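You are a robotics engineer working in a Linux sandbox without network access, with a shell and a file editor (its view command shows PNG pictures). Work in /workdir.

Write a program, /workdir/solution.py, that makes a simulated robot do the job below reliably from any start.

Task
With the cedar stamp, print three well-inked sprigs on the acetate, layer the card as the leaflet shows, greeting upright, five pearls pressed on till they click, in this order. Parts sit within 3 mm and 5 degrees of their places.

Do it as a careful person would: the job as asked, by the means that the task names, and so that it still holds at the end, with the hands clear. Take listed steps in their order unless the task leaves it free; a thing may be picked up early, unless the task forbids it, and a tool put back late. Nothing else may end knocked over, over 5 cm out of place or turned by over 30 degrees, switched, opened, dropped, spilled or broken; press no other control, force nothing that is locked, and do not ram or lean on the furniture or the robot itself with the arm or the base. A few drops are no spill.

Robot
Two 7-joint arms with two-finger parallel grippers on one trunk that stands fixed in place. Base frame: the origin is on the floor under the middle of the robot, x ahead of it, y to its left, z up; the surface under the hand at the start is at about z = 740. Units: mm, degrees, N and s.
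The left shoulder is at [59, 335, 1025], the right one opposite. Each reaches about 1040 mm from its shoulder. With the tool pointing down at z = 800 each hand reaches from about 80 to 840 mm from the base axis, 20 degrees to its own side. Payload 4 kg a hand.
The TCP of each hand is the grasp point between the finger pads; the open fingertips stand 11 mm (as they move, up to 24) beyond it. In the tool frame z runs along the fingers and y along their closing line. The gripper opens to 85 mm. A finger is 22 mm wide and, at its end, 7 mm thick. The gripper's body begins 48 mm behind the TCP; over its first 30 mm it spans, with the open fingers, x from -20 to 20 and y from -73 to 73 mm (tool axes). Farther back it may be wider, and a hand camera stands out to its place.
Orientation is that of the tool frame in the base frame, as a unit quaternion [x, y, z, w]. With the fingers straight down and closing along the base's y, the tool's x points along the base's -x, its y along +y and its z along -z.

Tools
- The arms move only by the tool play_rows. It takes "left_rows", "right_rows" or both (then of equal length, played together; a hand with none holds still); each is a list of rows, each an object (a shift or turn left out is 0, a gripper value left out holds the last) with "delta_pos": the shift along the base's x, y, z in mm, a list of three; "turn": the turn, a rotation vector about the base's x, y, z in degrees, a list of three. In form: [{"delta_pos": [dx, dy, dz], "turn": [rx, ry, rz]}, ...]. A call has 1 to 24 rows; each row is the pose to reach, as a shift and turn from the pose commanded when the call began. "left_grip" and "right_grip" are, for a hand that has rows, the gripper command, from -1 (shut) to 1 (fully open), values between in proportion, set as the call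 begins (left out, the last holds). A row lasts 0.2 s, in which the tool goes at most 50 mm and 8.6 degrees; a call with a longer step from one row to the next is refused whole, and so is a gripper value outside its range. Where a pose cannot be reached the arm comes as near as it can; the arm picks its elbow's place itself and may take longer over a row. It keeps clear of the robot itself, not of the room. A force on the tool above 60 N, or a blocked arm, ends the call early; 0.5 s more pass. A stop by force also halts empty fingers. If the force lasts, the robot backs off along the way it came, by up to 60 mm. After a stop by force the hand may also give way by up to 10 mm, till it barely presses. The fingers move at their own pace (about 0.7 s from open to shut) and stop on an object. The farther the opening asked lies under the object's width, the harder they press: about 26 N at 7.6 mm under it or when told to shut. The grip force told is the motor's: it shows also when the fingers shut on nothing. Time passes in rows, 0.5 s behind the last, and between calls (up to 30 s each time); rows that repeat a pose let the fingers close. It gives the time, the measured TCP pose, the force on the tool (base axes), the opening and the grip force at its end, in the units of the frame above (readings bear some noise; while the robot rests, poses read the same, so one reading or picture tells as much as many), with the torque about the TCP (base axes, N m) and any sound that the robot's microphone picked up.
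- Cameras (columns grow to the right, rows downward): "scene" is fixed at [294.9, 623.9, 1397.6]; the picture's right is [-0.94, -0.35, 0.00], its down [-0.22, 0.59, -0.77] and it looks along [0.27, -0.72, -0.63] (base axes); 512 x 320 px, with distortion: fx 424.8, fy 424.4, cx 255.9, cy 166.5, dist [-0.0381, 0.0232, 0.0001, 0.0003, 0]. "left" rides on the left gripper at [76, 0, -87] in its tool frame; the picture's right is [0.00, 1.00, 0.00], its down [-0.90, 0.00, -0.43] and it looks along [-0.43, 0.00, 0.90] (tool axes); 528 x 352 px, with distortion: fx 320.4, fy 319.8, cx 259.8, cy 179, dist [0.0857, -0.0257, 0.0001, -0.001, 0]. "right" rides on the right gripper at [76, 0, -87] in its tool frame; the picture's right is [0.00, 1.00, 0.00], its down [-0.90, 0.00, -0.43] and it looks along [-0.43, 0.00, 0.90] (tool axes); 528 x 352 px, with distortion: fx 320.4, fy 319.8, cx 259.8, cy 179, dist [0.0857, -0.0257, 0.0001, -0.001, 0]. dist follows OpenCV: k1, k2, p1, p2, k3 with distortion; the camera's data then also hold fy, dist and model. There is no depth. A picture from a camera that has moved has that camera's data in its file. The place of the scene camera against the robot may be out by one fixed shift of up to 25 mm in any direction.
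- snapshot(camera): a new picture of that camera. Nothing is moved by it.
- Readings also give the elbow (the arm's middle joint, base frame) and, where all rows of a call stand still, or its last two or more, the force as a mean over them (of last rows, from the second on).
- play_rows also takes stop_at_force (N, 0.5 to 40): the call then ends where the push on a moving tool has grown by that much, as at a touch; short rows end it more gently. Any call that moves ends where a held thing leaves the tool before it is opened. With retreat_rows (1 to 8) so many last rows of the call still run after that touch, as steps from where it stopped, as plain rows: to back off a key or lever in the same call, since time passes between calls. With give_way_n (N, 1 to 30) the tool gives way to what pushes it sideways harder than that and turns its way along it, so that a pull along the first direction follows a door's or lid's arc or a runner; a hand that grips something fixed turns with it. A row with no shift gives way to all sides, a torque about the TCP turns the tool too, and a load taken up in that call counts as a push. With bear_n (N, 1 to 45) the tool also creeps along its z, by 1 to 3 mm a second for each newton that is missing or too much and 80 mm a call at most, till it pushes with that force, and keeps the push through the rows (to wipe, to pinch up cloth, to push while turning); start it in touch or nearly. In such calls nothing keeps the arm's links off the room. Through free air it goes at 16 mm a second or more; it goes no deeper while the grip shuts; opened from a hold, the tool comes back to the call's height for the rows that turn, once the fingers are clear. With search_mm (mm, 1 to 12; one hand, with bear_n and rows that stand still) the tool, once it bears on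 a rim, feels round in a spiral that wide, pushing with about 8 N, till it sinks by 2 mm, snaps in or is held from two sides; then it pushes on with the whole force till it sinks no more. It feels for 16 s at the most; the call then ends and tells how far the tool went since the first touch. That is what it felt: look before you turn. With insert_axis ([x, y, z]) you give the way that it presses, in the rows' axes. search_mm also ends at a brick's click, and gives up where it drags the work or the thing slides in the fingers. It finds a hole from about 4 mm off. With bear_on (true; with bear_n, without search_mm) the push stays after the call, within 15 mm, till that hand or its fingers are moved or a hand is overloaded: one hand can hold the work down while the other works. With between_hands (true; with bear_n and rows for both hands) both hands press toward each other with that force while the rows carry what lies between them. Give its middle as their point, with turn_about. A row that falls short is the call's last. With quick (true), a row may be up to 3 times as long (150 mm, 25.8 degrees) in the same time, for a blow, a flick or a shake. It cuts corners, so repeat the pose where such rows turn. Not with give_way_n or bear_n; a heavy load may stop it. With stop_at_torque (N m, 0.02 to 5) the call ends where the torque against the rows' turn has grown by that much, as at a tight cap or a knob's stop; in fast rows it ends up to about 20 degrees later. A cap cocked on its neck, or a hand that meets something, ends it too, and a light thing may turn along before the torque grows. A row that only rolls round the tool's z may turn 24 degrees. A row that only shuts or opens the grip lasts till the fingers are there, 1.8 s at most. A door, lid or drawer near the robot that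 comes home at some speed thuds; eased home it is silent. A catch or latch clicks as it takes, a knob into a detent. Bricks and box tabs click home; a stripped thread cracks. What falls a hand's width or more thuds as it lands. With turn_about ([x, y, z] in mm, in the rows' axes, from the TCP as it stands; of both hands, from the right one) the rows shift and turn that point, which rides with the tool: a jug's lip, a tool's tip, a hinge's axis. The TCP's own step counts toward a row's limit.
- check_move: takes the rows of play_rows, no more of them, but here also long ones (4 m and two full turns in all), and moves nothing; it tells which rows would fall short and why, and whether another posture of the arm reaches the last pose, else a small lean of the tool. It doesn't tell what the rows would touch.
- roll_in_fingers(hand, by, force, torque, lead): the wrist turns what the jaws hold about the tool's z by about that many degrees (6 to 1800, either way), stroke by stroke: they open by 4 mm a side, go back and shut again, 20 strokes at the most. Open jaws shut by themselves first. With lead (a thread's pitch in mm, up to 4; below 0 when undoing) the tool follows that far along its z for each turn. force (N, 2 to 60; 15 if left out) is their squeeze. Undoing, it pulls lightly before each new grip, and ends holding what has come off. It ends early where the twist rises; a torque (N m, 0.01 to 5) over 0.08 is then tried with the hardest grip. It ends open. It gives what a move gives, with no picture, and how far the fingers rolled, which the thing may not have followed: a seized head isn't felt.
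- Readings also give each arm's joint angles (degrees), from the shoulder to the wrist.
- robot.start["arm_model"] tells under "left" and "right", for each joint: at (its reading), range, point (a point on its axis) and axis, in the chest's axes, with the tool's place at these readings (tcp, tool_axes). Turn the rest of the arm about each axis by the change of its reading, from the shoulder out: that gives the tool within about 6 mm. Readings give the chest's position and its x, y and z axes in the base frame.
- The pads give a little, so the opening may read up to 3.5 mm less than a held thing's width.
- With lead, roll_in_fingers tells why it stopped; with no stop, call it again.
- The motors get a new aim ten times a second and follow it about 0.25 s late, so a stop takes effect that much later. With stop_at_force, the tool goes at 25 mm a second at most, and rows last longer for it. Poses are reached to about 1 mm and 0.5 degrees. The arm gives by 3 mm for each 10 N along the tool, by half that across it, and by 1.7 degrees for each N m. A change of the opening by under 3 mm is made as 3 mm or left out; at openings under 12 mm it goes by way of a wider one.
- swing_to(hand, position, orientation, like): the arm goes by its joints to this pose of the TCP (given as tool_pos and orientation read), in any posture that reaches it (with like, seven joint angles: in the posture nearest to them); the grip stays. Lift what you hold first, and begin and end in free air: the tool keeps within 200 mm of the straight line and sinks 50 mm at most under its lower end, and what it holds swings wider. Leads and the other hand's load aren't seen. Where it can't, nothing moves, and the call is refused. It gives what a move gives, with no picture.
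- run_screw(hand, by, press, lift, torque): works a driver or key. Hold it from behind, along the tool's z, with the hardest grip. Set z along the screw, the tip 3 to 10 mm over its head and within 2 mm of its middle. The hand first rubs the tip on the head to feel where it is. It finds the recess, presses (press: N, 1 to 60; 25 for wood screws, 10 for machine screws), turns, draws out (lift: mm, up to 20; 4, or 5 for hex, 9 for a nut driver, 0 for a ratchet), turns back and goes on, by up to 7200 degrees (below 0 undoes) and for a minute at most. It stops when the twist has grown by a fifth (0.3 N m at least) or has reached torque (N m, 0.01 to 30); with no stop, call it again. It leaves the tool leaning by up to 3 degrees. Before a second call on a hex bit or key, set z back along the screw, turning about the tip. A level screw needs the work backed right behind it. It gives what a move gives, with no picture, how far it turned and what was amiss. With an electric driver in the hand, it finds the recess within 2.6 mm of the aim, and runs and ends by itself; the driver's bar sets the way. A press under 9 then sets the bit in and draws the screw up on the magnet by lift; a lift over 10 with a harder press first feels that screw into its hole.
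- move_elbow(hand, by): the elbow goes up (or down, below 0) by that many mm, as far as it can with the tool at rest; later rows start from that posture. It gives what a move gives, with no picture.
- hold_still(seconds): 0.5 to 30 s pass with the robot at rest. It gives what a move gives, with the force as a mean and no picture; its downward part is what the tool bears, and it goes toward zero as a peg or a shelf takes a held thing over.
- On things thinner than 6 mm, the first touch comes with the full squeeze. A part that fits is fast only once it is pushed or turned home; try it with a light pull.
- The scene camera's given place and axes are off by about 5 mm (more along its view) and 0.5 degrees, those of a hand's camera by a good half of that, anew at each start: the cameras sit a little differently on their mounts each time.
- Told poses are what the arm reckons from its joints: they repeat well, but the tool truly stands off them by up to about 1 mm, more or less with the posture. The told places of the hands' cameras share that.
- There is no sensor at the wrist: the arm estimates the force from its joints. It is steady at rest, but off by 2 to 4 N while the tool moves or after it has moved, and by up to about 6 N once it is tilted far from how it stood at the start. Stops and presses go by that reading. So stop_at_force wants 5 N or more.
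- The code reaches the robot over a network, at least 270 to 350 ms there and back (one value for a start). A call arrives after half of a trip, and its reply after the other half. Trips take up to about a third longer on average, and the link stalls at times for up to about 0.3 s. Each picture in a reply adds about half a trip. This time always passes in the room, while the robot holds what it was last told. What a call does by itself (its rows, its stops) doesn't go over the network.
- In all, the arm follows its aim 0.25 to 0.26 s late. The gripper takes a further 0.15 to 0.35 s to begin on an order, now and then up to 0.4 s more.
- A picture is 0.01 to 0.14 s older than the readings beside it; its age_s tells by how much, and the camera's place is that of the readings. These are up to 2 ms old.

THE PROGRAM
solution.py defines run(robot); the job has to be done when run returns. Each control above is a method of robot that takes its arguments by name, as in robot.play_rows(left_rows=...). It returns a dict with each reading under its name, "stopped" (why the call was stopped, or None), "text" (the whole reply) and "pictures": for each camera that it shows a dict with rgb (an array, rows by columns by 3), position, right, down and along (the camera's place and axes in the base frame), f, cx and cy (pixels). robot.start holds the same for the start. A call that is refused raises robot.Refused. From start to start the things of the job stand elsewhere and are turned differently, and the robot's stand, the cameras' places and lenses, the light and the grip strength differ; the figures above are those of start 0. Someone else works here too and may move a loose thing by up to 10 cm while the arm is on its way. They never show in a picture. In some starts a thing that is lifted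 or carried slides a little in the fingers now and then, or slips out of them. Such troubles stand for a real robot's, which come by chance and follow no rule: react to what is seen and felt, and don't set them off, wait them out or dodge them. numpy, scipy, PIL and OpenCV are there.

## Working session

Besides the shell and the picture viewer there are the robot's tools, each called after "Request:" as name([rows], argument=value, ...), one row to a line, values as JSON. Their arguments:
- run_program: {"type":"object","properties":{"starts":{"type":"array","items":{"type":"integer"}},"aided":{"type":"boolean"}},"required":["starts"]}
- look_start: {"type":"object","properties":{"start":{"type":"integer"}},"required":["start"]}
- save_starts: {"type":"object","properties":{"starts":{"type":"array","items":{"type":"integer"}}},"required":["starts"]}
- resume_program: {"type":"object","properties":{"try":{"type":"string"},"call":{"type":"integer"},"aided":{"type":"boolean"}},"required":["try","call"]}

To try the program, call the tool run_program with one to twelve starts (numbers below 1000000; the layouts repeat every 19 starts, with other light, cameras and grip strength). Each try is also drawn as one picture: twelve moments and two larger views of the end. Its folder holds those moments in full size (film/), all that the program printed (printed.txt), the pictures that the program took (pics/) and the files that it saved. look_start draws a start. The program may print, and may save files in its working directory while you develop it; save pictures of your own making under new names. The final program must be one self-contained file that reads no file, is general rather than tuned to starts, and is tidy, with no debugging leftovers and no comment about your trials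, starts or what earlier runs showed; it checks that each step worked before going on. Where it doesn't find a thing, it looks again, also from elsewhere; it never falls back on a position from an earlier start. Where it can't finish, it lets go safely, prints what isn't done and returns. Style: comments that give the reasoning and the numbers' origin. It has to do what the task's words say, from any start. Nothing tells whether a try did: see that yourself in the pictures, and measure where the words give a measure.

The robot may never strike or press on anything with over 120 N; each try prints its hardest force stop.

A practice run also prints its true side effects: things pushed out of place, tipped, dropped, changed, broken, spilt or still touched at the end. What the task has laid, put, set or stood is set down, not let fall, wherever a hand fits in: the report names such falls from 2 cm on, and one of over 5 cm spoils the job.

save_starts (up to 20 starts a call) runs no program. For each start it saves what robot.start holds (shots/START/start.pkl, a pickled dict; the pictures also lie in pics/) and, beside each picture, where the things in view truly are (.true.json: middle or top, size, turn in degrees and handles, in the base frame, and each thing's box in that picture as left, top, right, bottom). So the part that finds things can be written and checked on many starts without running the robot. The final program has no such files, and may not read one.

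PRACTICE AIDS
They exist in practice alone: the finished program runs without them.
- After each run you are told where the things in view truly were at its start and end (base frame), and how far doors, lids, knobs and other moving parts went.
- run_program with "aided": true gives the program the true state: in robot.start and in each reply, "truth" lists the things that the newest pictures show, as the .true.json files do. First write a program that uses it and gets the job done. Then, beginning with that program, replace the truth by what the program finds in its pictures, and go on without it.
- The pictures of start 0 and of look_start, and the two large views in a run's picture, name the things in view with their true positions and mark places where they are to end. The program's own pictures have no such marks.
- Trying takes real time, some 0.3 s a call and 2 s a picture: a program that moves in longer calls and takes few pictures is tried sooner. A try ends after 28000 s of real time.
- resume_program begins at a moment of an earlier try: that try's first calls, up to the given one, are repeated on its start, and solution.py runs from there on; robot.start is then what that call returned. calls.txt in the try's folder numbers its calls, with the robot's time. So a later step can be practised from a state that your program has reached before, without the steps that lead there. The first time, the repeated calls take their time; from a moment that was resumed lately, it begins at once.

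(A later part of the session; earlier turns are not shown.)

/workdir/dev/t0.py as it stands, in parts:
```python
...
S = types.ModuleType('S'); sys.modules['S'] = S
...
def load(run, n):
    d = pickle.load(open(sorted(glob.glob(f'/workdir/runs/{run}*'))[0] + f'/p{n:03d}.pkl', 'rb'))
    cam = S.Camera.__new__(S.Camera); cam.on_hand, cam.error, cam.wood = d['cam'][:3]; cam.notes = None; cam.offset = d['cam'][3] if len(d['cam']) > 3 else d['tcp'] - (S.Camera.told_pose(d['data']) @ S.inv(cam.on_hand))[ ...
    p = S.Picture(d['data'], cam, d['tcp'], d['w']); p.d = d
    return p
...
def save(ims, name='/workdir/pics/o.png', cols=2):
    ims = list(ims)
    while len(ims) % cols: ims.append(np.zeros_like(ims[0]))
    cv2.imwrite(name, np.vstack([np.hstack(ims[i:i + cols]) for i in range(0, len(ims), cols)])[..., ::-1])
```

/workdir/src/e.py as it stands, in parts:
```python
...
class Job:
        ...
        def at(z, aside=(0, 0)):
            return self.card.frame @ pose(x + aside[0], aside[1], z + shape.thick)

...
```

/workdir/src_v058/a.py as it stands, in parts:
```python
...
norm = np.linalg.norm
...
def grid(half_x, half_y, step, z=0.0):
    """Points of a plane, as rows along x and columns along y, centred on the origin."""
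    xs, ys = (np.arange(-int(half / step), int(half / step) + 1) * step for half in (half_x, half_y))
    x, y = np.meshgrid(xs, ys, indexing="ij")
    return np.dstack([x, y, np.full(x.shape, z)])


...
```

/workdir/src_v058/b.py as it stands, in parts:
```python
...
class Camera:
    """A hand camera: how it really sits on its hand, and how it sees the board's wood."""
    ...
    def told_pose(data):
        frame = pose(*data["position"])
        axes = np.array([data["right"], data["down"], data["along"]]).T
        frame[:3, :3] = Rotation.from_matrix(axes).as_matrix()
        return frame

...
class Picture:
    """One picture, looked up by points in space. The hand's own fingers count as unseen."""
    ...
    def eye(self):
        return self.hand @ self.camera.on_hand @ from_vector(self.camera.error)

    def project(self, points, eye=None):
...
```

Request:
run_program(starts=[112,113,114,115,116,117,118,119,120,121,122,123])

```text
start 112: the program ran to its end; ended at 846 s after 447 calls; force stops 0; side effects: none; picture: runs/058_start112/film.png
truly, at the start (base frame, mm): cedar stamp middle [670.0, 165.0, 758.0], turned -90.0 degrees; framed acetate window middle [540.0, 110.0, 750.0], turned -90.0 degrees; red ribbon band middle [660.0, -290.0, 757.0], turned -90.0 degrees; green spacer band middle [738.0, -290.0, 757.0], turned -90.0 degrees; gold card frame middle [540.0, -290.0, 757.0], turned -90.0 degrees; cream greeting band middle [495.0, -90.0, 757.0], turned -90.0 degrees; white holly band middle [742.0, -90.0, 761.0], turned -90.0 degrees; large red pearl middle [740.0, 40.0, 754.0], turned -90.0 degrees; large red pearl middle [675.0, 40.0, 754.0], turned -90.0 degrees; large red pearl middle [740.0, 98.0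, 754.0], turned -90.0 degrees; large red pearl middle [675.0, 98.0, 754.0], turned -90.0 degrees; large red pearl middle [699.0, 289.0, 748.0], turned -104.0 degrees; green ink pad middle [565.0, 290.0, 748.0], turned -90.0 degrees; music paper card back middle [620.0, -90.0, 764.0], turned -90.0 degrees; card project board middle [620.0, -90.0, 755.0], turned -90.0 degrees; red napkin middle [564.0, -545.0, 757.0], its own corners [[629.0, -448.0, 745.0], [587.0, -514.0, 740.0], [487.0, -640.0, 741.0], [609.0, -533.0, 778.0]], 28% lying open
truly, at the end (base frame, mm): cedar stamp middle [671.0, 165.0, 758.0], turned -90.0 degrees; framed acetate window middle [621.0, -90.0, 760.0], turned -90.0 degrees; red ribbon band middle [575.0, -90.0, 753.0], turned -90.0 degrees; green spacer band middle [674.0, -90.0, 753.0], turned -90.0 degrees; gold card frame middle [620.0, -90.0, 767.0], turned -90.0 degrees; cream greeting band middle [566.0, -90.0, 771.0], turned -90.0 degrees; white holly band middle [677.0, -90.0, 775.0], turned -90.0 degrees; large red pearl middle [565.0, -34.0, 782.0], turned -106.0 degrees; large red pearl middle [677.0, -146.0, 782.0], turned -1.0 degrees; large red pearl middle [565.0, -146.0, 782.0], turned -46.0 degrees; large red pearl middle [677.0, -90.0, 781.0], turned 0.0 degrees; large red pearl middle [677.0, -34.0, 782.0], turned -14.0 degrees; music paper card back middle [621.0, -90.0, 764.0], turned -90.0 degrees; card project board middle [620.0, -90.0, 755.0], turned -90.0 degrees; green ink pad middle [566.0, 290.0, 748.0], turned -91.0 degrees; card leaflet middle [931.0, -142.0, 873.0], turned -90.0 degrees
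done: the sprigs
done: the green band
done: the red band
done: the acetate window
done: the gold frame
done: the holly band
done: the greeting band
done: the pearls

start 113: the program ran to its end; ended at 922 s after 488 calls; force stops 0; side effects: none; picture: runs/058_start113/film.png
truly, at the start (base frame, mm): cedar stamp middle [670.0, 315.0, 758.0], turned -90.0 degrees; framed acetate window middle [540.0, 260.0, 750.0], turned -90.0 degrees; red ribbon band middle [660.0, -140.0, 757.0], turned -90.0 degrees; green spacer band middle [738.0, -140.0, 757.0], turned -90.0 degrees; gold card frame middle [540.0, -140.0, 757.0], turned -90.0 degrees; cream greeting band middle [495.0, 60.0, 757.0], turned -90.0 degrees; white holly band middle [742.0, 60.0, 761.0], turned -90.0 degrees; large red pearl middle [740.0, 190.0, 754.0], turned -90.0 degrees; large red pearl middle [675.0, 190.0, 754.0], turned -90.0 degrees; large red pearl middle [740.0, 248.0, 754.0], turned -90.0 degrees; large red pearl middle [675.0, 248.0, 754.0], turned -90.0 degrees; large red pearl middle [740.0, 306.0, 754.0], turned -90.0 degrees; green ink pad middle [565.0, 440.0, 748.0], turned -90.0 degrees; music paper card back middle [620.0, 60.0, 764.0], turned -90.0 degrees; card project board middle [620.0, 60.0, 755.0], turned -90.0 degrees; red napkin middle [564.0, -395.0, 757.0], its own corners [[630.0, -298.0, 745.0], [587.0, -364.0, 740.0], [487.0, -490.0, 741.0], [609.0, -383.0, 778.0]], 28% lying open
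truly, at the end (base frame, mm): cedar stamp middle [671.0, 315.0, 758.0], turned -90.0 degrees; framed acetate window middle [621.0, 60.0, 760.0], turned -90.0 degrees; red ribbon band middle [575.0, 60.0, 753.0], turned -90.0 degrees; green spacer band middle [673.0, 60.0, 753.0], turned -90.0 degrees; gold card frame middle [621.0, 59.0, 767.0], turned -90.0 degrees; cream greeting band middle [566.0, 60.0, 771.0], turned -90.0 degrees; white holly band middle [678.0, 60.0, 775.0], turned -90.0 degrees; large red pearl middle [566.0, 116.0, 782.0], turned -77.0 degrees; large red pearl middle [677.0, 4.0, 782.0], turned -75.0 degrees; large red pearl middle [565.0, 4.0, 782.0], turned -46.0 degrees; large red pearl middle [678.0, 60.0, 781.0], turned -150.0 degrees; large red pearl middle [678.0, 116.0, 782.0], turned 28.0 degrees; music paper card back middle [621.0, 60.0, 764.0], turned -90.0 degrees; card project board middle [620.0, 60.0, 755.0], turned -90.0 degrees; green ink pad middle [562.0, 441.0, 748.0], turned -91.0 degrees; card leaflet middle [929.0, 59.0, 873.0], turned -91.0 degrees
done: the sprigs
done: the green band
done: the red band
done: the acetate window
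done: the gold frame
done: the holly band
done: the greeting band
done: the pearls

start 114: the program ran to its end; ended at 1072 s after 564 calls; force stops 0; side effects: none; picture: runs/058_start114/film.png
truly, at the start (base frame, mm): cedar stamp middle [670.0, 165.0, 758.0], turned -90.0 degrees; framed acetate window middle [540.0, 110.0, 750.0], turned -90.0 degrees; red ribbon band middle [660.0, -290.0, 757.0], turned -90.0 degrees; green spacer band middle [738.0, -290.0, 757.0], turned -90.0 degrees; gold card frame middle [540.0, -290.0, 757.0], turned -90.0 degrees; cream greeting band middle [495.0, -90.0, 757.0], turned -90.0 degrees; white holly band middle [742.0, -90.0, 761.0], turned -90.0 degrees; large red pearl middle [740.0, 40.0, 754.0], turned -90.0 degrees; large red pearl middle [675.0, 40.0, 754.0], turned -90.0 degrees; large red pearl middle [740.0, 98.0, 754.0], turned -90.0 degrees; large red pearl middle [675.0, 98.0, 754.0], turned -90.0 degrees; large red pearl middle [720.0, 295.0, 748.0], turned 62.0 degrees; green ink pad middle [565.0, 290.0, 748.0], turned -90.0 degrees; music paper card back middle [620.0, -90.0, 764.0], turned -90.0 degrees; card project board middle [620.0, -90.0, 755.0], turned -90.0 degrees
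truly, at the end (base frame, mm): cedar stamp middle [731.0, 173.0, 758.0], turned -95.0 degrees; framed acetate window middle [622.0, -90.0, 760.0], turned -90.0 degrees; red ribbon band middle [575.0, -90.0, 753.0], turned -90.0 degrees; green spacer band middle [673.0, -90.0, 753.0], turned -90.0 degrees; gold card frame middle [621.0, -90.0, 767.0], turned -90.0 degrees; cream greeting band middle [565.0, -89.0, 771.0], turned -90.0 degrees; white holly band middle [677.0, -90.0, 775.0], turned -90.0 degrees; large red pearl middle [565.0, -34.0, 782.0], turned -106.0 degrees; large red pearl middle [677.0, -146.0, 782.0], turned -1.0 degrees; large red pearl middle [565.0, -146.0, 782.0], turned -46.0 degrees; large red pearl middle [677.0, -90.0, 781.0], turned 6.0 degrees; large red pearl middle [677.0, -34.0, 782.0], turned 137.0 degrees; music paper card back middle [621.0, -90.0, 764.0], turned -90.0 degrees; card project board middle [620.0, -90.0, 755.0], turned -90.0 degrees; green ink pad middle [558.0, 293.0, 748.0], turned -90.0 degrees; card leaflet middle [931.0, -132.0, 873.0], turned -90.0 degrees
done: the sprigs
done: the green band
done: the red band
done: the acetate window
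the gold frame slipped out of the fingers
done: the gold frame
done: the holly band
done: the greeting band
done: the pearls

start 115: the program ran to its end; ended at 769 s after 427 calls; force stops 0; side effects: none; picture: runs/058_start115/film.png
truly, at the start (base frame, mm): cedar stamp middle [670.0, 165.0, 758.0], turned -90.0 degrees; framed acetate window middle [540.0, 110.0, 750.0], turned -90.0 degrees; red ribbon band middle [660.0, -290.0, 757.0], turned -90.0 degrees; green spacer band middle [738.0, -290.0, 757.0], turned -90.0 degrees; gold card frame middle [540.0, -290.0, 757.0], turned -90.0 degrees; cream greeting band middle [495.0, -90.0, 757.0], turned -90.0 degrees; white holly band middle [742.0, -90.0, 761.0], turned -90.0 degrees; large red pearl middle [740.0, 40.0, 754.0], turned -90.0 degrees; large red pearl middle [675.0, 40.0, 754.0], turned -90.0 degrees; large red pearl middle [740.0, 98.0, 754.0], turned -90.0 degrees; large red pearl middle [675.0, 98.0, 754.0], turned -90.0 degrees; large red pearl middle [699.0, 294.0, 748.0], turned -145.0 degrees; music paper card back middle [620.0, -90.0, 764.0], turned -90.0 degrees; card project board middle [620.0, -90.0, 755.0], turned -90.0 degrees; green ink pad middle [565.0, 290.0, 748.0], turned -90.0 degrees; red napkin middle [564.0, -545.0, 757.0], its own corners [[629.0, -448.0, 745.0], [587.0, -514.0, 740.0], [487.0, -640.0, 741.0], [609.0, -533.0, 778.0]], 28% lying open
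truly, at the end (base frame, mm): cedar stamp middle [670.0, 165.0, 758.0], turned -90.0 degrees; framed acetate window middle [622.0, -90.0, 760.0], turned -90.0 degrees; red ribbon band middle [574.0, -91.0, 753.0], turned -90.0 degrees; green spacer band middle [674.0, -91.0, 753.0], turned -90.0 degrees; gold card frame middle [621.0, -91.0, 767.0], turned -90.0 degrees; cream greeting band middle [566.0, -90.0, 771.0], turned -90.0 degrees; white holly band middle [678.0, -91.0, 775.0], turned -90.0 degrees; large red pearl middle [565.0, -35.0, 782.0], turned -107.0 degrees; large red pearl middle [677.0, -147.0, 782.0], turned 31.0 degrees; large red pearl middle [565.0, -147.0, 782.0], turned -31.0 degrees; large red pearl middle [678.0, -91.0, 781.0], turned 1.0 degrees; large red pearl middle [677.0, -35.0, 782.0], turned 155.0 degrees; music paper card back middle [621.0, -91.0, 764.0], turned -90.0 degrees; card project board middle [620.0, -90.0, 755.0], turned -90.0 degrees; card leaflet middle [914.0, -98.0, 873.0], turned -92.0 degrees; green ink pad middle [564.0, 291.0, 748.0], turned -91.0 degrees
done: the sprigs
done: the green band
done: the red band
done: the acetate window
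done: the gold frame
done: the holly band
done: the greeting band
done: the pearls

start 116: the program ran to its end; ended at 854 s after 463 calls; force stops 0; side effects: none; picture: runs/058_start116/film.png
truly, at the start (base frame, mm): cedar stamp middle [670.0, 315.0, 758.0], turned -90.0 degrees; framed acetate window middle [540.0, 260.0, 750.0], turned -90.0 degrees; red ribbon band middle [660.0, -140.0, 757.0], turned -90.0 degrees; green spacer band middle [738.0, -140.0, 757.0], turned -90.0 degrees; gold card frame middle [540.0, -140.0, 757.0], turned -90.0 degrees; cream greeting band middle [495.0, 60.0, 757.0], turned -90.0 degrees; white holly band middle [717.0, 84.0, 757.0], turned -86.0 degrees; large red pearl middle [740.0, 190.0, 754.0], turned -90.0 degrees; large red pearl middle [675.0, 190.0, 754.0], turned -90.0 degrees; large red pearl middle [740.0, 248.0, 754.0], turned -90.0 degrees; large red pearl middle [675.0, 248.0, 754.0], turned -90.0 degrees; large red pearl middle [740.0, 306.0, 754.0], turned -90.0 degrees; green ink pad middle [565.0, 440.0, 748.0], turned -90.0 degrees; music paper card back middle [620.0, 60.0, 764.0], turned -90.0 degrees; card project board middle [620.0, 60.0, 755.0], turned -90.0 degrees
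truly, at the end (base frame, mm): cedar stamp middle [671.0, 315.0, 758.0], turned -90.0 degrees; framed acetate window middle [621.0, 60.0, 760.0], turned -90.0 degrees; red ribbon band middle [575.0, 60.0, 753.0], turned -90.0 degrees; green spacer band middle [673.0, 60.0, 753.0], turned -90.0 degrees; gold card frame middle [621.0, 60.0, 767.0], turned -90.0 degrees; cream greeting band middle [565.0, 60.0, 771.0], turned -90.0 degrees; white holly band middle [677.0, 61.0, 775.0], turned -90.0 degrees; large red pearl middle [565.0, 116.0, 782.0], turned 19.0 degrees; large red pearl middle [677.0, 4.0, 782.0], turned -47.0 degrees; large red pearl middle [565.0, 4.0, 782.0], turned 90.0 degrees; large red pearl middle [677.0, 61.0, 781.0], turned -148.0 degrees; large red pearl middle [677.0, 116.0, 782.0], turned 65.0 degrees; music paper card back middle [621.0, 60.0, 764.0], turned -90.0 degrees; card project board middle [620.0, 60.0, 755.0], turned -90.0 degrees; green ink pad middle [565.0, 441.0, 748.0], turned -90.0 degrees; card leaflet middle [914.0, 92.0, 873.0], turned -89.0 degrees
done: the sprigs
done: the green band
done: the red band
done: the acetate window
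done: the gold frame
done: the holly band
done: the greeting band
done: the pearls

start 117: the program ran to its end; ended at 852 s after 464 calls; force stops 0; side effects: none; picture: runs/058_start117/film.png
truly, at the start (base frame, mm): cedar stamp middle [670.0, 315.0, 758.0], turned -90.0 degrees; framed acetate window middle [540.0, 260.0, 750.0], turned -90.0 degrees; red ribbon band middle [660.0, -140.0, 757.0], turned -90.0 degrees; green spacer band middle [738.0, -140.0, 757.0], turned -90.0 degrees; gold card frame middle [540.0, -140.0, 757.0], turned -90.0 degrees; cream greeting band middle [495.0, 60.0, 757.0], turned -90.0 degrees; white holly band middle [742.0, 60.0, 761.0], turned -90.0 degrees; large red pearl middle [740.0, 190.0, 754.0], turned -90.0 degrees; large red pearl middle [675.0, 190.0, 754.0], turned -90.0 degrees; large red pearl middle [740.0, 248.0, 754.0], turned -90.0 degrees; large red pearl middle [675.0, 248.0, 754.0], turned -90.0 degrees; large red pearl middle [740.0, 306.0, 754.0], turned -90.0 degrees; green ink pad middle [565.0, 440.0, 748.0], turned -90.0 degrees; music paper card back middle [620.0, 60.0, 764.0], turned -90.0 degrees; card project board middle [620.0, 60.0, 755.0], turned -90.0 degrees; red napkin middle [564.0, -395.0, 757.0], its own corners [[630.0, -298.0, 745.0], [587.0, -364.0, 740.0], [487.0, -490.0, 741.0], [609.0, -383.0, 778.0]], 28% lying open
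truly, at the end (base frame, mm): cedar stamp middle [671.0, 315.0, 758.0], turned -90.0 degrees; framed acetate window middle [621.0, 59.0, 760.0], turned -90.0 degrees; red ribbon band middle [575.0, 58.0, 753.0], turned -90.0 degrees; green spacer band middle [674.0, 59.0, 753.0], turned -90.0 degrees; gold card frame middle [621.0, 58.0, 767.0], turned -90.0 degrees; cream greeting band middle [566.0, 59.0, 771.0], turned -90.0 degrees; white holly band middle [677.0, 59.0, 775.0], turned -90.0 degrees; large red pearl middle [565.0, 115.0, 782.0], turned 20.0 degrees; large red pearl middle [677.0, 3.0, 782.0], turned 79.0 degrees; large red pearl middle [565.0, 3.0, 782.0], turned -69.0 degrees; large red pearl middle [677.0, 59.0, 781.0], turned 134.0 degrees; large red pearl middle [677.0, 115.0, 782.0], turned 28.0 degrees; music paper card back middle [621.0, 59.0, 764.0], turned -90.0 degrees; card project board middle [620.0, 60.0, 755.0], turned -90.0 degrees; green ink pad middle [565.0, 439.0, 748.0], turned -90.0 degrees; card leaflet middle [915.0, 90.0, 873.0], turned -90.0 degrees
done: the sprigs
done: the green band
the red band slipped out of the fingers
done: the red band
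done: the acetate window
done: the gold frame
done: the holly band
done: the greeting band
done: the pearls

start 118: the program ran to its end; ended at 821 s after 441 calls; force stops 0; side effects: none; picture: runs/058_start118/film.png
truly, at the start (base frame, mm): cedar stamp middle [670.0, 165.0, 758.0], turned -90.0 degrees; framed acetate window middle [540.0, 110.0, 750.0], turned -90.0 degrees; red ribbon band middle [660.0, -290.0, 757.0], turned -90.0 degrees; green spacer band middle [738.0, -290.0, 757.0], turned -90.0 degrees; gold card frame middle [540.0, -290.0, 757.0], turned -90.0 degrees; cream greeting band middle [495.0, -90.0, 757.0], turned -90.0 degrees; white holly band middle [753.0, -55.0, 761.0], turned 86.0 degrees; large red pearl middle [740.0, 40.0, 754.0], turned -90.0 degrees; large red pearl middle [675.0, 40.0, 754.0], turned -90.0 degrees; large red pearl middle [740.0, 98.0, 754.0], turned -90.0 degrees; large red pearl middle [675.0, 98.0, 754.0], turned -90.0 degrees; large red pearl middle [679.0, 285.0, 748.0], turned -27.0 degrees; green ink pad middle [565.0, 290.0, 748.0], turned -90.0 degrees; music paper card back middle [620.0, -90.0, 764.0], turned -90.0 degrees; card project board middle [620.0, -90.0, 755.0], turned -90.0 degrees; red napkin middle [564.0, -545.0, 757.0], its own corners [[629.0, -448.0, 745.0], [587.0, -514.0, 740.0], [487.0, -640.0, 741.0], [609.0, -533.0, 778.0]], 28% lying open
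truly, at the end (base frame, mm): cedar stamp middle [670.0, 165.0, 758.0], turned -90.0 degrees; framed acetate window middle [622.0, -92.0, 760.0], turned -90.0 degrees; red ribbon band middle [575.0, -91.0, 753.0], turned -90.0 degrees; green spacer band middle [674.0, -92.0, 753.0], turned -90.0 degrees; gold card frame middle [621.0, -91.0, 767.0], turned -90.0 degrees; cream greeting band middle [565.0, -92.0, 771.0], turned -90.0 degrees; white holly band middle [678.0, -91.0, 775.0], turned 90.0 degrees; large red pearl middle [565.0, -35.0, 782.0], turned -111.0 degrees; large red pearl middle [677.0, -147.0, 782.0], turned 26.0 degrees; large red pearl middle [565.0, -147.0, 782.0], turned -49.0 degrees; large red pearl middle [678.0, -91.0, 781.0], turned 1.0 degrees; large red pearl middle [677.0, -35.0, 782.0], turned 92.0 degrees; music paper card back middle [621.0, -91.0, 764.0], turned -90.0 degrees; card project board middle [620.0, -90.0, 755.0], turned -90.0 degrees; card leaflet middle [908.0, -90.0, 873.0], turned -90.0 degrees; green ink pad middle [565.0, 291.0, 748.0], turned -90.0 degrees
done: the sprigs
done: the green band
done: the red band
done: the acetate window
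done: the gold frame
done: the holly band
done: the greeting band
done: the pearls

start 119: the program ran to its end; ended at 793 s after 423 calls; force stops 0; side effects: none; picture: runs/058_start119/film.png
truly, at the start (base frame, mm): cedar stamp middle [670.0, 315.0, 758.0], turned -90.0 degrees; framed acetate window middle [540.0, 260.0, 750.0], turned -90.0 degrees; red ribbon band middle [660.0, -140.0, 757.0], turned -90.0 degrees; green spacer band middle [738.0, -140.0, 757.0], turned -90.0 degrees; gold card frame middle [540.0, -140.0, 757.0], turned -90.0 degrees; cream greeting band middle [495.0, 60.0, 757.0], turned -90.0 degrees; white holly band middle [742.0, 60.0, 761.0], turned -90.0 degrees; large red pearl middle [740.0, 190.0, 754.0], turned -90.0 degrees; large red pearl middle [675.0, 190.0, 754.0], turned -90.0 degrees; large red pearl middle [740.0, 248.0, 754.0], turned -90.0 degrees; large red pearl middle [675.0, 248.0, 754.0], turned -90.0 degrees; large red pearl middle [740.0, 306.0, 754.0], turned -90.0 degrees; green ink pad middle [565.0, 440.0, 748.0], turned -90.0 degrees; music paper card back middle [620.0, 60.0, 764.0], turned -90.0 degrees; card project board middle [620.0, 60.0, 755.0], turned -90.0 degrees
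truly, at the end (base frame, mm): framed acetate window middle [622.0, 58.0, 760.0], turned -90.0 degrees; red ribbon band middle [575.0, 59.0, 753.0], turned -90.0 degrees; green spacer band middle [674.0, 59.0, 753.0], turned -90.0 degrees; gold card frame middle [621.0, 59.0, 767.0], turned -90.0 degrees; cream greeting band middle [566.0, 59.0, 771.0], turned -90.0 degrees; white holly band middle [678.0, 58.0, 775.0], turned -90.0 degrees; large red pearl middle [565.0, 115.0, 782.0], turned 18.0 degrees; large red pearl middle [677.0, 3.0, 782.0], turned 34.0 degrees; large red pearl middle [565.0, 3.0, 782.0], turned -70.0 degrees; large red pearl middle [678.0, 58.0, 781.0], turned 60.0 degrees; large red pearl middle [677.0, 115.0, 782.0], turned 45.0 degrees; music paper card back middle [621.0, 59.0, 764.0], turned -90.0 degrees; card project board middle [620.0, 60.0, 755.0], turned -90.0 degrees; green ink pad middle [562.0, 441.0, 748.0], turned -90.0 degrees; card leaflet middle [923.0, 112.0, 873.0], turned -89.0 degrees
done: the sprigs
done: the green band
done: the red band
done: the acetate window
done: the gold frame
done: the holly band
done: the greeting band
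done: the pearls

start 120: the program ran to its end; ended at 1012 s after 517 calls; force stops 0; side effects: none; picture: runs/058_start120/film.png
truly, at the start (base frame, mm): cedar stamp middle [670.0, 265.0, 758.0], turned -90.0 degrees; framed acetate window middle [540.0, 210.0, 750.0], turned -90.0 degrees; red ribbon band middle [660.0, -190.0, 757.0], turned -90.0 degrees; green spacer band middle [738.0, -190.0, 757.0], turned -90.0 degrees; gold card frame middle [540.0, -190.0, 757.0], turned -90.0 degrees; cream greeting band middle [495.0, 10.0, 757.0], turned -90.0 degrees; white holly band middle [742.0, 10.0, 761.0], turned -90.0 degrees; large red pearl middle [740.0, 140.0, 754.0], turned -90.0 degrees; large red pearl middle [675.0, 140.0, 754.0], turned -90.0 degrees; large red pearl middle [740.0, 198.0, 754.0], turned -90.0 degrees; large red pearl middle [675.0, 198.0, 754.0], turned -90.0 degrees; large red pearl middle [740.0, 256.0, 754.0], turned -90.0 degrees; music paper card back middle [620.0, 10.0, 764.0], turned -90.0 degrees; card project board middle [620.0, 10.0, 755.0], turned -90.0 degrees; green ink pad middle [565.0, 390.0, 748.0], turned -90.0 degrees; card leaflet middle [924.0, -6.0, 873.0], turned -91.0 degrees
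truly, at the end (base frame, mm): cedar stamp middle [670.0, 264.0, 758.0], turned -90.0 degrees; framed acetate window middle [621.0, 9.0, 760.0], turned -90.0 degrees; red ribbon band middle [574.0, 9.0, 753.0], turned -90.0 degrees; green spacer band middle [674.0, 9.0, 753.0], turned -90.0 degrees; gold card frame middle [621.0, 9.0, 767.0], turned -90.0 degrees; cream greeting band middle [565.0, 9.0, 771.0], turned -90.0 degrees; white holly band middle [678.0, 9.0, 775.0], turned -90.0 degrees; large red pearl middle [565.0, 65.0, 782.0], turned 60.0 degrees; large red pearl middle [677.0, -47.0, 782.0], turned 16.0 degrees; large red pearl middle [565.0, -47.0, 782.0], turned -75.0 degrees; large red pearl middle [678.0, 9.0, 781.0], turned -3.0 degrees; large red pearl middle [677.0, 65.0, 782.0], turned 105.0 degrees; music paper card back middle [621.0, 9.0, 764.0], turned -90.0 degrees; card project board middle [620.0, 10.0, 755.0], turned -90.0 degrees; green ink pad middle [560.0, 390.0, 748.0], turned -91.0 degrees; card leaflet middle [924.0, -6.0, 873.0], turned -91.0 degrees
done: the sprigs
done: the green band
done: the red band
done: the acetate window
the gold frame slipped out of the fingers
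done: the gold frame
done: the holly band
done: the greeting band
done: the pearls

start 121: the program ran to its end; ended at 828 s after 430 calls; force stops 0; side effects: none; picture: runs/058_start121/film.png
truly, at the start (base frame, mm): cedar stamp middle [670.0, 165.0, 758.0], turned -90.0 degrees; framed acetate window middle [540.0, 110.0, 750.0], turned -90.0 degrees; red ribbon band middle [660.0, -290.0, 757.0], turned -90.0 degrees; green spacer band middle [738.0, -290.0, 757.0], turned -90.0 degrees; gold card frame middle [540.0, -290.0, 757.0], turned -90.0 degrees; cream greeting band middle [495.0, -90.0, 757.0], turned -90.0 degrees; white holly band middle [742.0, -90.0, 761.0], turned -90.0 degrees; large red pearl middle [740.0, 40.0, 754.0], turned -90.0 degrees; large red pearl middle [675.0, 40.0, 754.0], turned -90.0 degrees; large red pearl middle [740.0, 98.0, 754.0], turned -90.0 degrees; large red pearl middle [675.0, 98.0, 754.0], turned -90.0 degrees; large red pearl middle [740.0, 156.0, 754.0], turned -90.0 degrees; green ink pad middle [565.0, 290.0, 748.0], turned -90.0 degrees; music paper card back middle [620.0, -90.0, 764.0], turned -90.0 degrees; card project board middle [620.0, -90.0, 755.0], turned -90.0 degrees
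truly, at the end (base frame, mm): cedar stamp middle [671.0, 165.0, 758.0], turned -90.0 degrees; framed acetate window middle [622.0, -92.0, 760.0], turned -90.0 degrees; red ribbon band middle [575.0, -91.0, 753.0], turned -90.0 degrees; green spacer band middle [674.0, -91.0, 753.0], turned -90.0 degrees; gold card frame middle [621.0, -92.0, 767.0], turned -90.0 degrees; cream greeting band middle [565.0, -92.0, 771.0], turned -90.0 degrees; white holly band middle [678.0, -92.0, 775.0], turned -90.0 degrees; large red pearl middle [565.0, -35.0, 782.0], turned -105.0 degrees; large red pearl middle [677.0, -147.0, 782.0], turned -15.0 degrees; large red pearl middle [565.0, -147.0, 782.0], turned -75.0 degrees; large red pearl middle [678.0, -92.0, 781.0], turned 0.0 degrees; large red pearl middle [677.0, -35.0, 782.0], turned -105.0 degrees; music paper card back middle [621.0, -91.0, 764.0], turned -90.0 degrees; card project board middle [620.0, -90.0, 755.0], turned -90.0 degrees; green ink pad middle [561.0, 290.0, 748.0], turned -91.0 degrees; card leaflet middle [921.0, -16.0, 873.0], turned -91.0 degrees
done: the sprigs
done: the green band
done: the red band
done: the acetate window
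done: the gold frame
done: the holly band
done: the greeting band
done: the pearls

start 122: the program ran to its end; ended at 854 s after 446 calls; force stops 0; side effects: none; picture: runs/058_start122/film.png
truly, at the start (base frame, mm): cedar stamp middle [670.0, 265.0, 758.0], turned -90.0 degrees; framed acetate window middle [540.0, 210.0, 750.0], turned -90.0 degrees; red ribbon band middle [660.0, -190.0, 757.0], turned -90.0 degrees; green spacer band middle [738.0, -190.0, 757.0], turned -90.0 degrees; gold card frame middle [540.0, -190.0, 757.0], turned -90.0 degrees; cream greeting band middle [495.0, 10.0, 757.0], turned -90.0 degrees; white holly band middle [742.0, 10.0, 761.0], turned -90.0 degrees; large red pearl middle [740.0, 140.0, 754.0], turned -90.0 degrees; large red pearl middle [675.0, 140.0, 754.0], turned -90.0 degrees; large red pearl middle [740.0, 198.0, 754.0], turned -90.0 degrees; large red pearl middle [675.0, 198.0, 754.0], turned -90.0 degrees; large red pearl middle [693.0, 395.0, 748.0], turned 14.0 degrees; music paper card back middle [620.0, 10.0, 764.0], turned -90.0 degrees; card project board middle [620.0, 10.0, 755.0], turned -90.0 degrees; green ink pad middle [565.0, 390.0, 748.0], turned -90.0 degrees; red napkin middle [564.0, -445.0, 757.0], its own corners [[629.0, -348.0, 745.0], [587.0, -414.0, 740.0], [487.0, -540.0, 741.0], [609.0, -433.0, 778.0]], 28% lying open
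truly, at the end (base frame, mm): cedar stamp middle [671.0, 264.0, 758.0], turned -90.0 degrees; framed acetate window middle [621.0, 8.0, 760.0], turned -90.0 degrees; red ribbon band middle [575.0, 8.0, 753.0], turned -90.0 degrees; green spacer band middle [674.0, 9.0, 753.0], turned -90.0 degrees; gold card frame middle [621.0, 8.0, 767.0], turned -90.0 degrees; cream greeting band middle [566.0, 9.0, 771.0], turned -90.0 degrees; white holly band middle [677.0, 9.0, 775.0], turned -90.0 degrees; large red pearl middle [566.0, 65.0, 782.0], turned -118.0 degrees; large red pearl middle [677.0, -47.0, 782.0], turned 26.0 degrees; large red pearl middle [565.0, -47.0, 782.0], turned 109.0 degrees; large red pearl middle [677.0, 9.0, 781.0], turned 45.0 degrees; large red pearl middle [678.0, 65.0, 782.0], turned 118.0 degrees; music paper card back middle [621.0, 9.0, 764.0], turned -90.0 degrees; card project board middle [620.0, 10.0, 755.0], turned -90.0 degrees; green ink pad middle [567.0, 390.0, 748.0], turned -91.0 degrees; card leaflet middle [912.0, -37.0, 873.0], turned -90.0 degrees
done: the sprigs
done: the green band
done: the red band
done: the acetate window
done: the gold frame
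done: the holly band
done: the greeting band
done: the pearls

start 123: the program ran to its end; ended at 806 s after 436 calls; force stops 0; side effects: none; picture: runs/058_start123/film.png
truly, at the start (base frame, mm): cedar stamp middle [670.0, 165.0, 758.0], turned -90.0 degrees; framed acetate window middle [540.0, 110.0, 750.0], turned -90.0 degrees; red ribbon band middle [660.0, -290.0, 757.0], turned -90.0 degrees; green spacer band middle [738.0, -290.0, 757.0], turned -90.0 degrees; gold card frame middle [540.0, -290.0, 757.0], turned -90.0 degrees; cream greeting band middle [495.0, -90.0, 757.0], turned -90.0 degrees; white holly band middle [742.0, -90.0, 761.0], turned -90.0 degrees; large red pearl middle [740.0, 40.0, 754.0], turned -90.0 degrees; large red pearl middle [675.0, 40.0, 754.0], turned -90.0 degrees; large red pearl middle [665.0, 290.0, 748.0], turned 66.0 degrees; large red pearl middle [675.0, 98.0, 754.0], turned -90.0 degrees; large red pearl middle [740.0, 156.0, 754.0], turned -90.0 degrees; green ink pad middle [565.0, 290.0, 748.0], turned -90.0 degrees; music paper card back middle [620.0, -90.0, 764.0], turned -90.0 degrees; card project board middle [620.0, -90.0, 755.0], turned -90.0 degrees; red napkin middle [564.0, -545.0, 757.0], its own corners [[629.0, -448.0, 745.0], [587.0, -514.0, 740.0], [487.0, -640.0, 741.0], [609.0, -533.0, 778.0]], 28% lying open
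truly, at the end (base frame, mm): cedar stamp middle [671.0, 166.0, 758.0], turned -90.0 degrees; framed acetate window middle [622.0, -89.0, 760.0], turned -90.0 degrees; red ribbon band middle [575.0, -90.0, 753.0], turned -90.0 degrees; green spacer band middle [674.0, -90.0, 753.0], turned -90.0 degrees; gold card frame middle [621.0, -90.0, 767.0], turned -90.0 degrees; cream greeting band middle [566.0, -90.0, 771.0], turned -90.0 degrees; white holly band middle [678.0, -90.0, 775.0], turned -90.0 degrees; large red pearl middle [565.0, -34.0, 782.0], turned -105.0 degrees; large red pearl middle [677.0, -146.0, 782.0], turned -19.0 degrees; large red pearl middle [565.0, -146.0, 782.0], turned 80.0 degrees; large red pearl middle [678.0, -90.0, 781.0], turned 2.0 degrees; large red pearl middle [677.0, -34.0, 782.0], turned -105.0 degrees; music paper card back middle [621.0, -90.0, 764.0], turned -90.0 degrees; card project board middle [620.0, -90.0, 755.0], turned -90.0 degrees; green ink pad middle [563.0, 290.0, 748.0], turned -91.0 degrees; card leaflet middle [916.0, -109.0, 873.0], turned -90.0 degrees
done: the sprigs
done: the green band
done: the red band
done: the acetate window
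done: the gold frame
done: the holly band
done: the greeting band
done: the pearls
```

```bash
cd /workdir/runs; ls 058_start114 058_start114/pics | head -30; ls 058_start114/pics | wc -l; head -c 900 058_start114/pics/$(ls 058_start114/pics | grep json | sed -n 20p); echo; sed -n 165,185p 058_start114/calls.txt | cut -c1-200
```

```text
058_start114:
calls.txt
film
film.png
pics
printed.txt
solution.py

058_start114/pics:
000_left.json
000_left.png
000_right.json
000_right.png
000_scene.json
000_scene.png
005_left.json
005_left.png
008_left.json
008_left.png
012_right.json
012_right.png
014_right.json
014_right.png
017_right.json
017_right.png
019_right.json
019_right.png
022_right.json
022_right.png
024_right.json
206
{"position": [724.5, 96.1, 887.3], "right": [-0.9966, 0.0822, 0.0023], "down": [0.0753, 0.9006, 0.4281], "along": [0.0332, 0.4268, -0.9038], "f": 320.4, "cx": 259.8, "cy": 179.0, "fy": 319.8, "dist": [0.0857, -0.0257, 0.0001, -0.001, 0], "model": "radial", "age_s": 0.084}
165 322.8 s play_rows
166 328.5 s play_rows
167 329.9 s play_rows
168 330.4 s snapshot
169 333.9 s play_rows
170 334.3 s snapshot
171 335.6 s play_rows
172 336.8 s play_rows
173 337.8 s play_rows
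174 341.3 s play_rows
175 343.4 s play_rows
176 344.9 s play_rows
177 345.3 s snapshot
178 346.6 s play_rows
179 348.8 s play_rows
180 349.2 s snapshot
181 351.2 s play_rows
182 351.5 s snapshot
183 353.0 s play_rows
184 355.2 s play_rows
185 357.6 s play_rows
```

View /workdir/runs/058_start114/film.png

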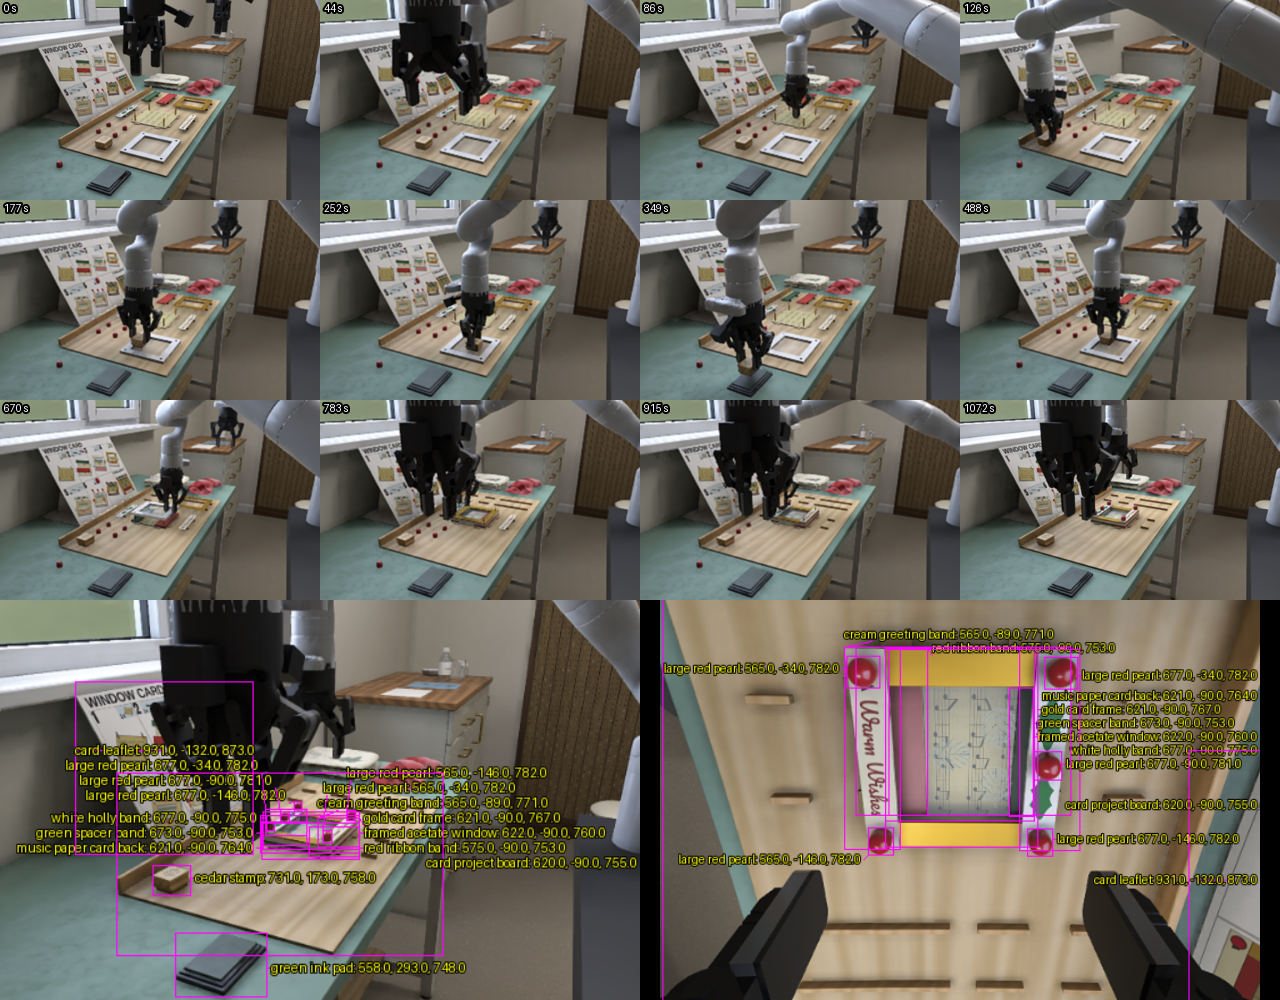

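```bash
cd /workdir/dev; cat > t69.py <<'E'
"""Print montage for clean runs: the last picture from right over the window before the layers."""
from t0 import *
import json,re,sys
def pic(f):
    d=json.load(open(f)); d['rgb']=cv2.imread(f[:-4]+'png')[...,::-1].copy()
    cam=S.Camera.__new__(S.Camera); cam.on_hand=np.eye(4); cam.error=np.zeros(6); cam.offset=np.zeros(3)
    p=S.Picture.__new__(S.Picture); p.camera=cam; p.told=S.Camera.told_pose(d); p.focal=np.array([d['f'],d['fy']]); p.centre=np.array([d['cx'],d['cy']]); p.lens=d['dist']; p.raw=d['rgb']
    return p
ims=[]
for d in sorted(glob.glob('/workdir/runs/'+sys.argv[1]+'_*')):
    fs=sorted(f for f in glob.glob(d+'/pics/*.json') if 'scene' not in f and int(f.split('/')[-1][:3])>60)
    best=None
    for f in fs:
        j=json.load(open(f)); P=np.array(j['position']); A=np.array(j['along'])
        if 910<P[2]<924 and A[2]<-0.89:
            h=np.array([A[0],A[1],0]); h/=np.linalg.norm(h); tcp=P+76*h
            if 430<tcp[0]<650 and tcp[1]>20: best=f,tcp; break
    if not best: print(d,'none'); continue
    f,tcp=best; p=pic(f); g=S.grid(52,52,0.33)[::-1,::-1]
    im=p.at(p.raw,p.project(g+[tcp[0],tcp[1],747])).copy(); print(d[14:],f[-14:],tcp)
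    cv2.putText(im,d.split('start')[-1],(4,16),0,0.6,(255,0,0),2); ims.append(im)
save(ims,cols=4)
E
python t69.py 058; cp ../pics/o.png ../pics/o058.png;  python t69.py 054 >/dev/null
```

```text
058_start112 /204_left.json [539.48 109.9  915.1 ]
058_start113 /201_left.json [540.48 259.49 915.4 ]
058_start114 /313_left.json [539.71 110.1  916.3 ]
058_start115 /199_left.json [540.13 107.29 915.6 ]
058_start116 /206_left.json [540.47 258.9  916.3 ]
058_start117 /210_left.json [542.08 260.4  915.8 ]
058_start118 /198_left.json [541.24 107.9  915.8 ]
058_start119 /197_left.json [541.38 259.7  914.8 ]
058_start120 /206_left.json [539.78 209.5  916.4 ]
058_start121 /204_left.json [540.47 109.19 916.4 ]
058_start122 /201_left.json [539.82 210.6  914.6 ]
058_start123 /203_left.json [540.86 107.6  915.  ]
```

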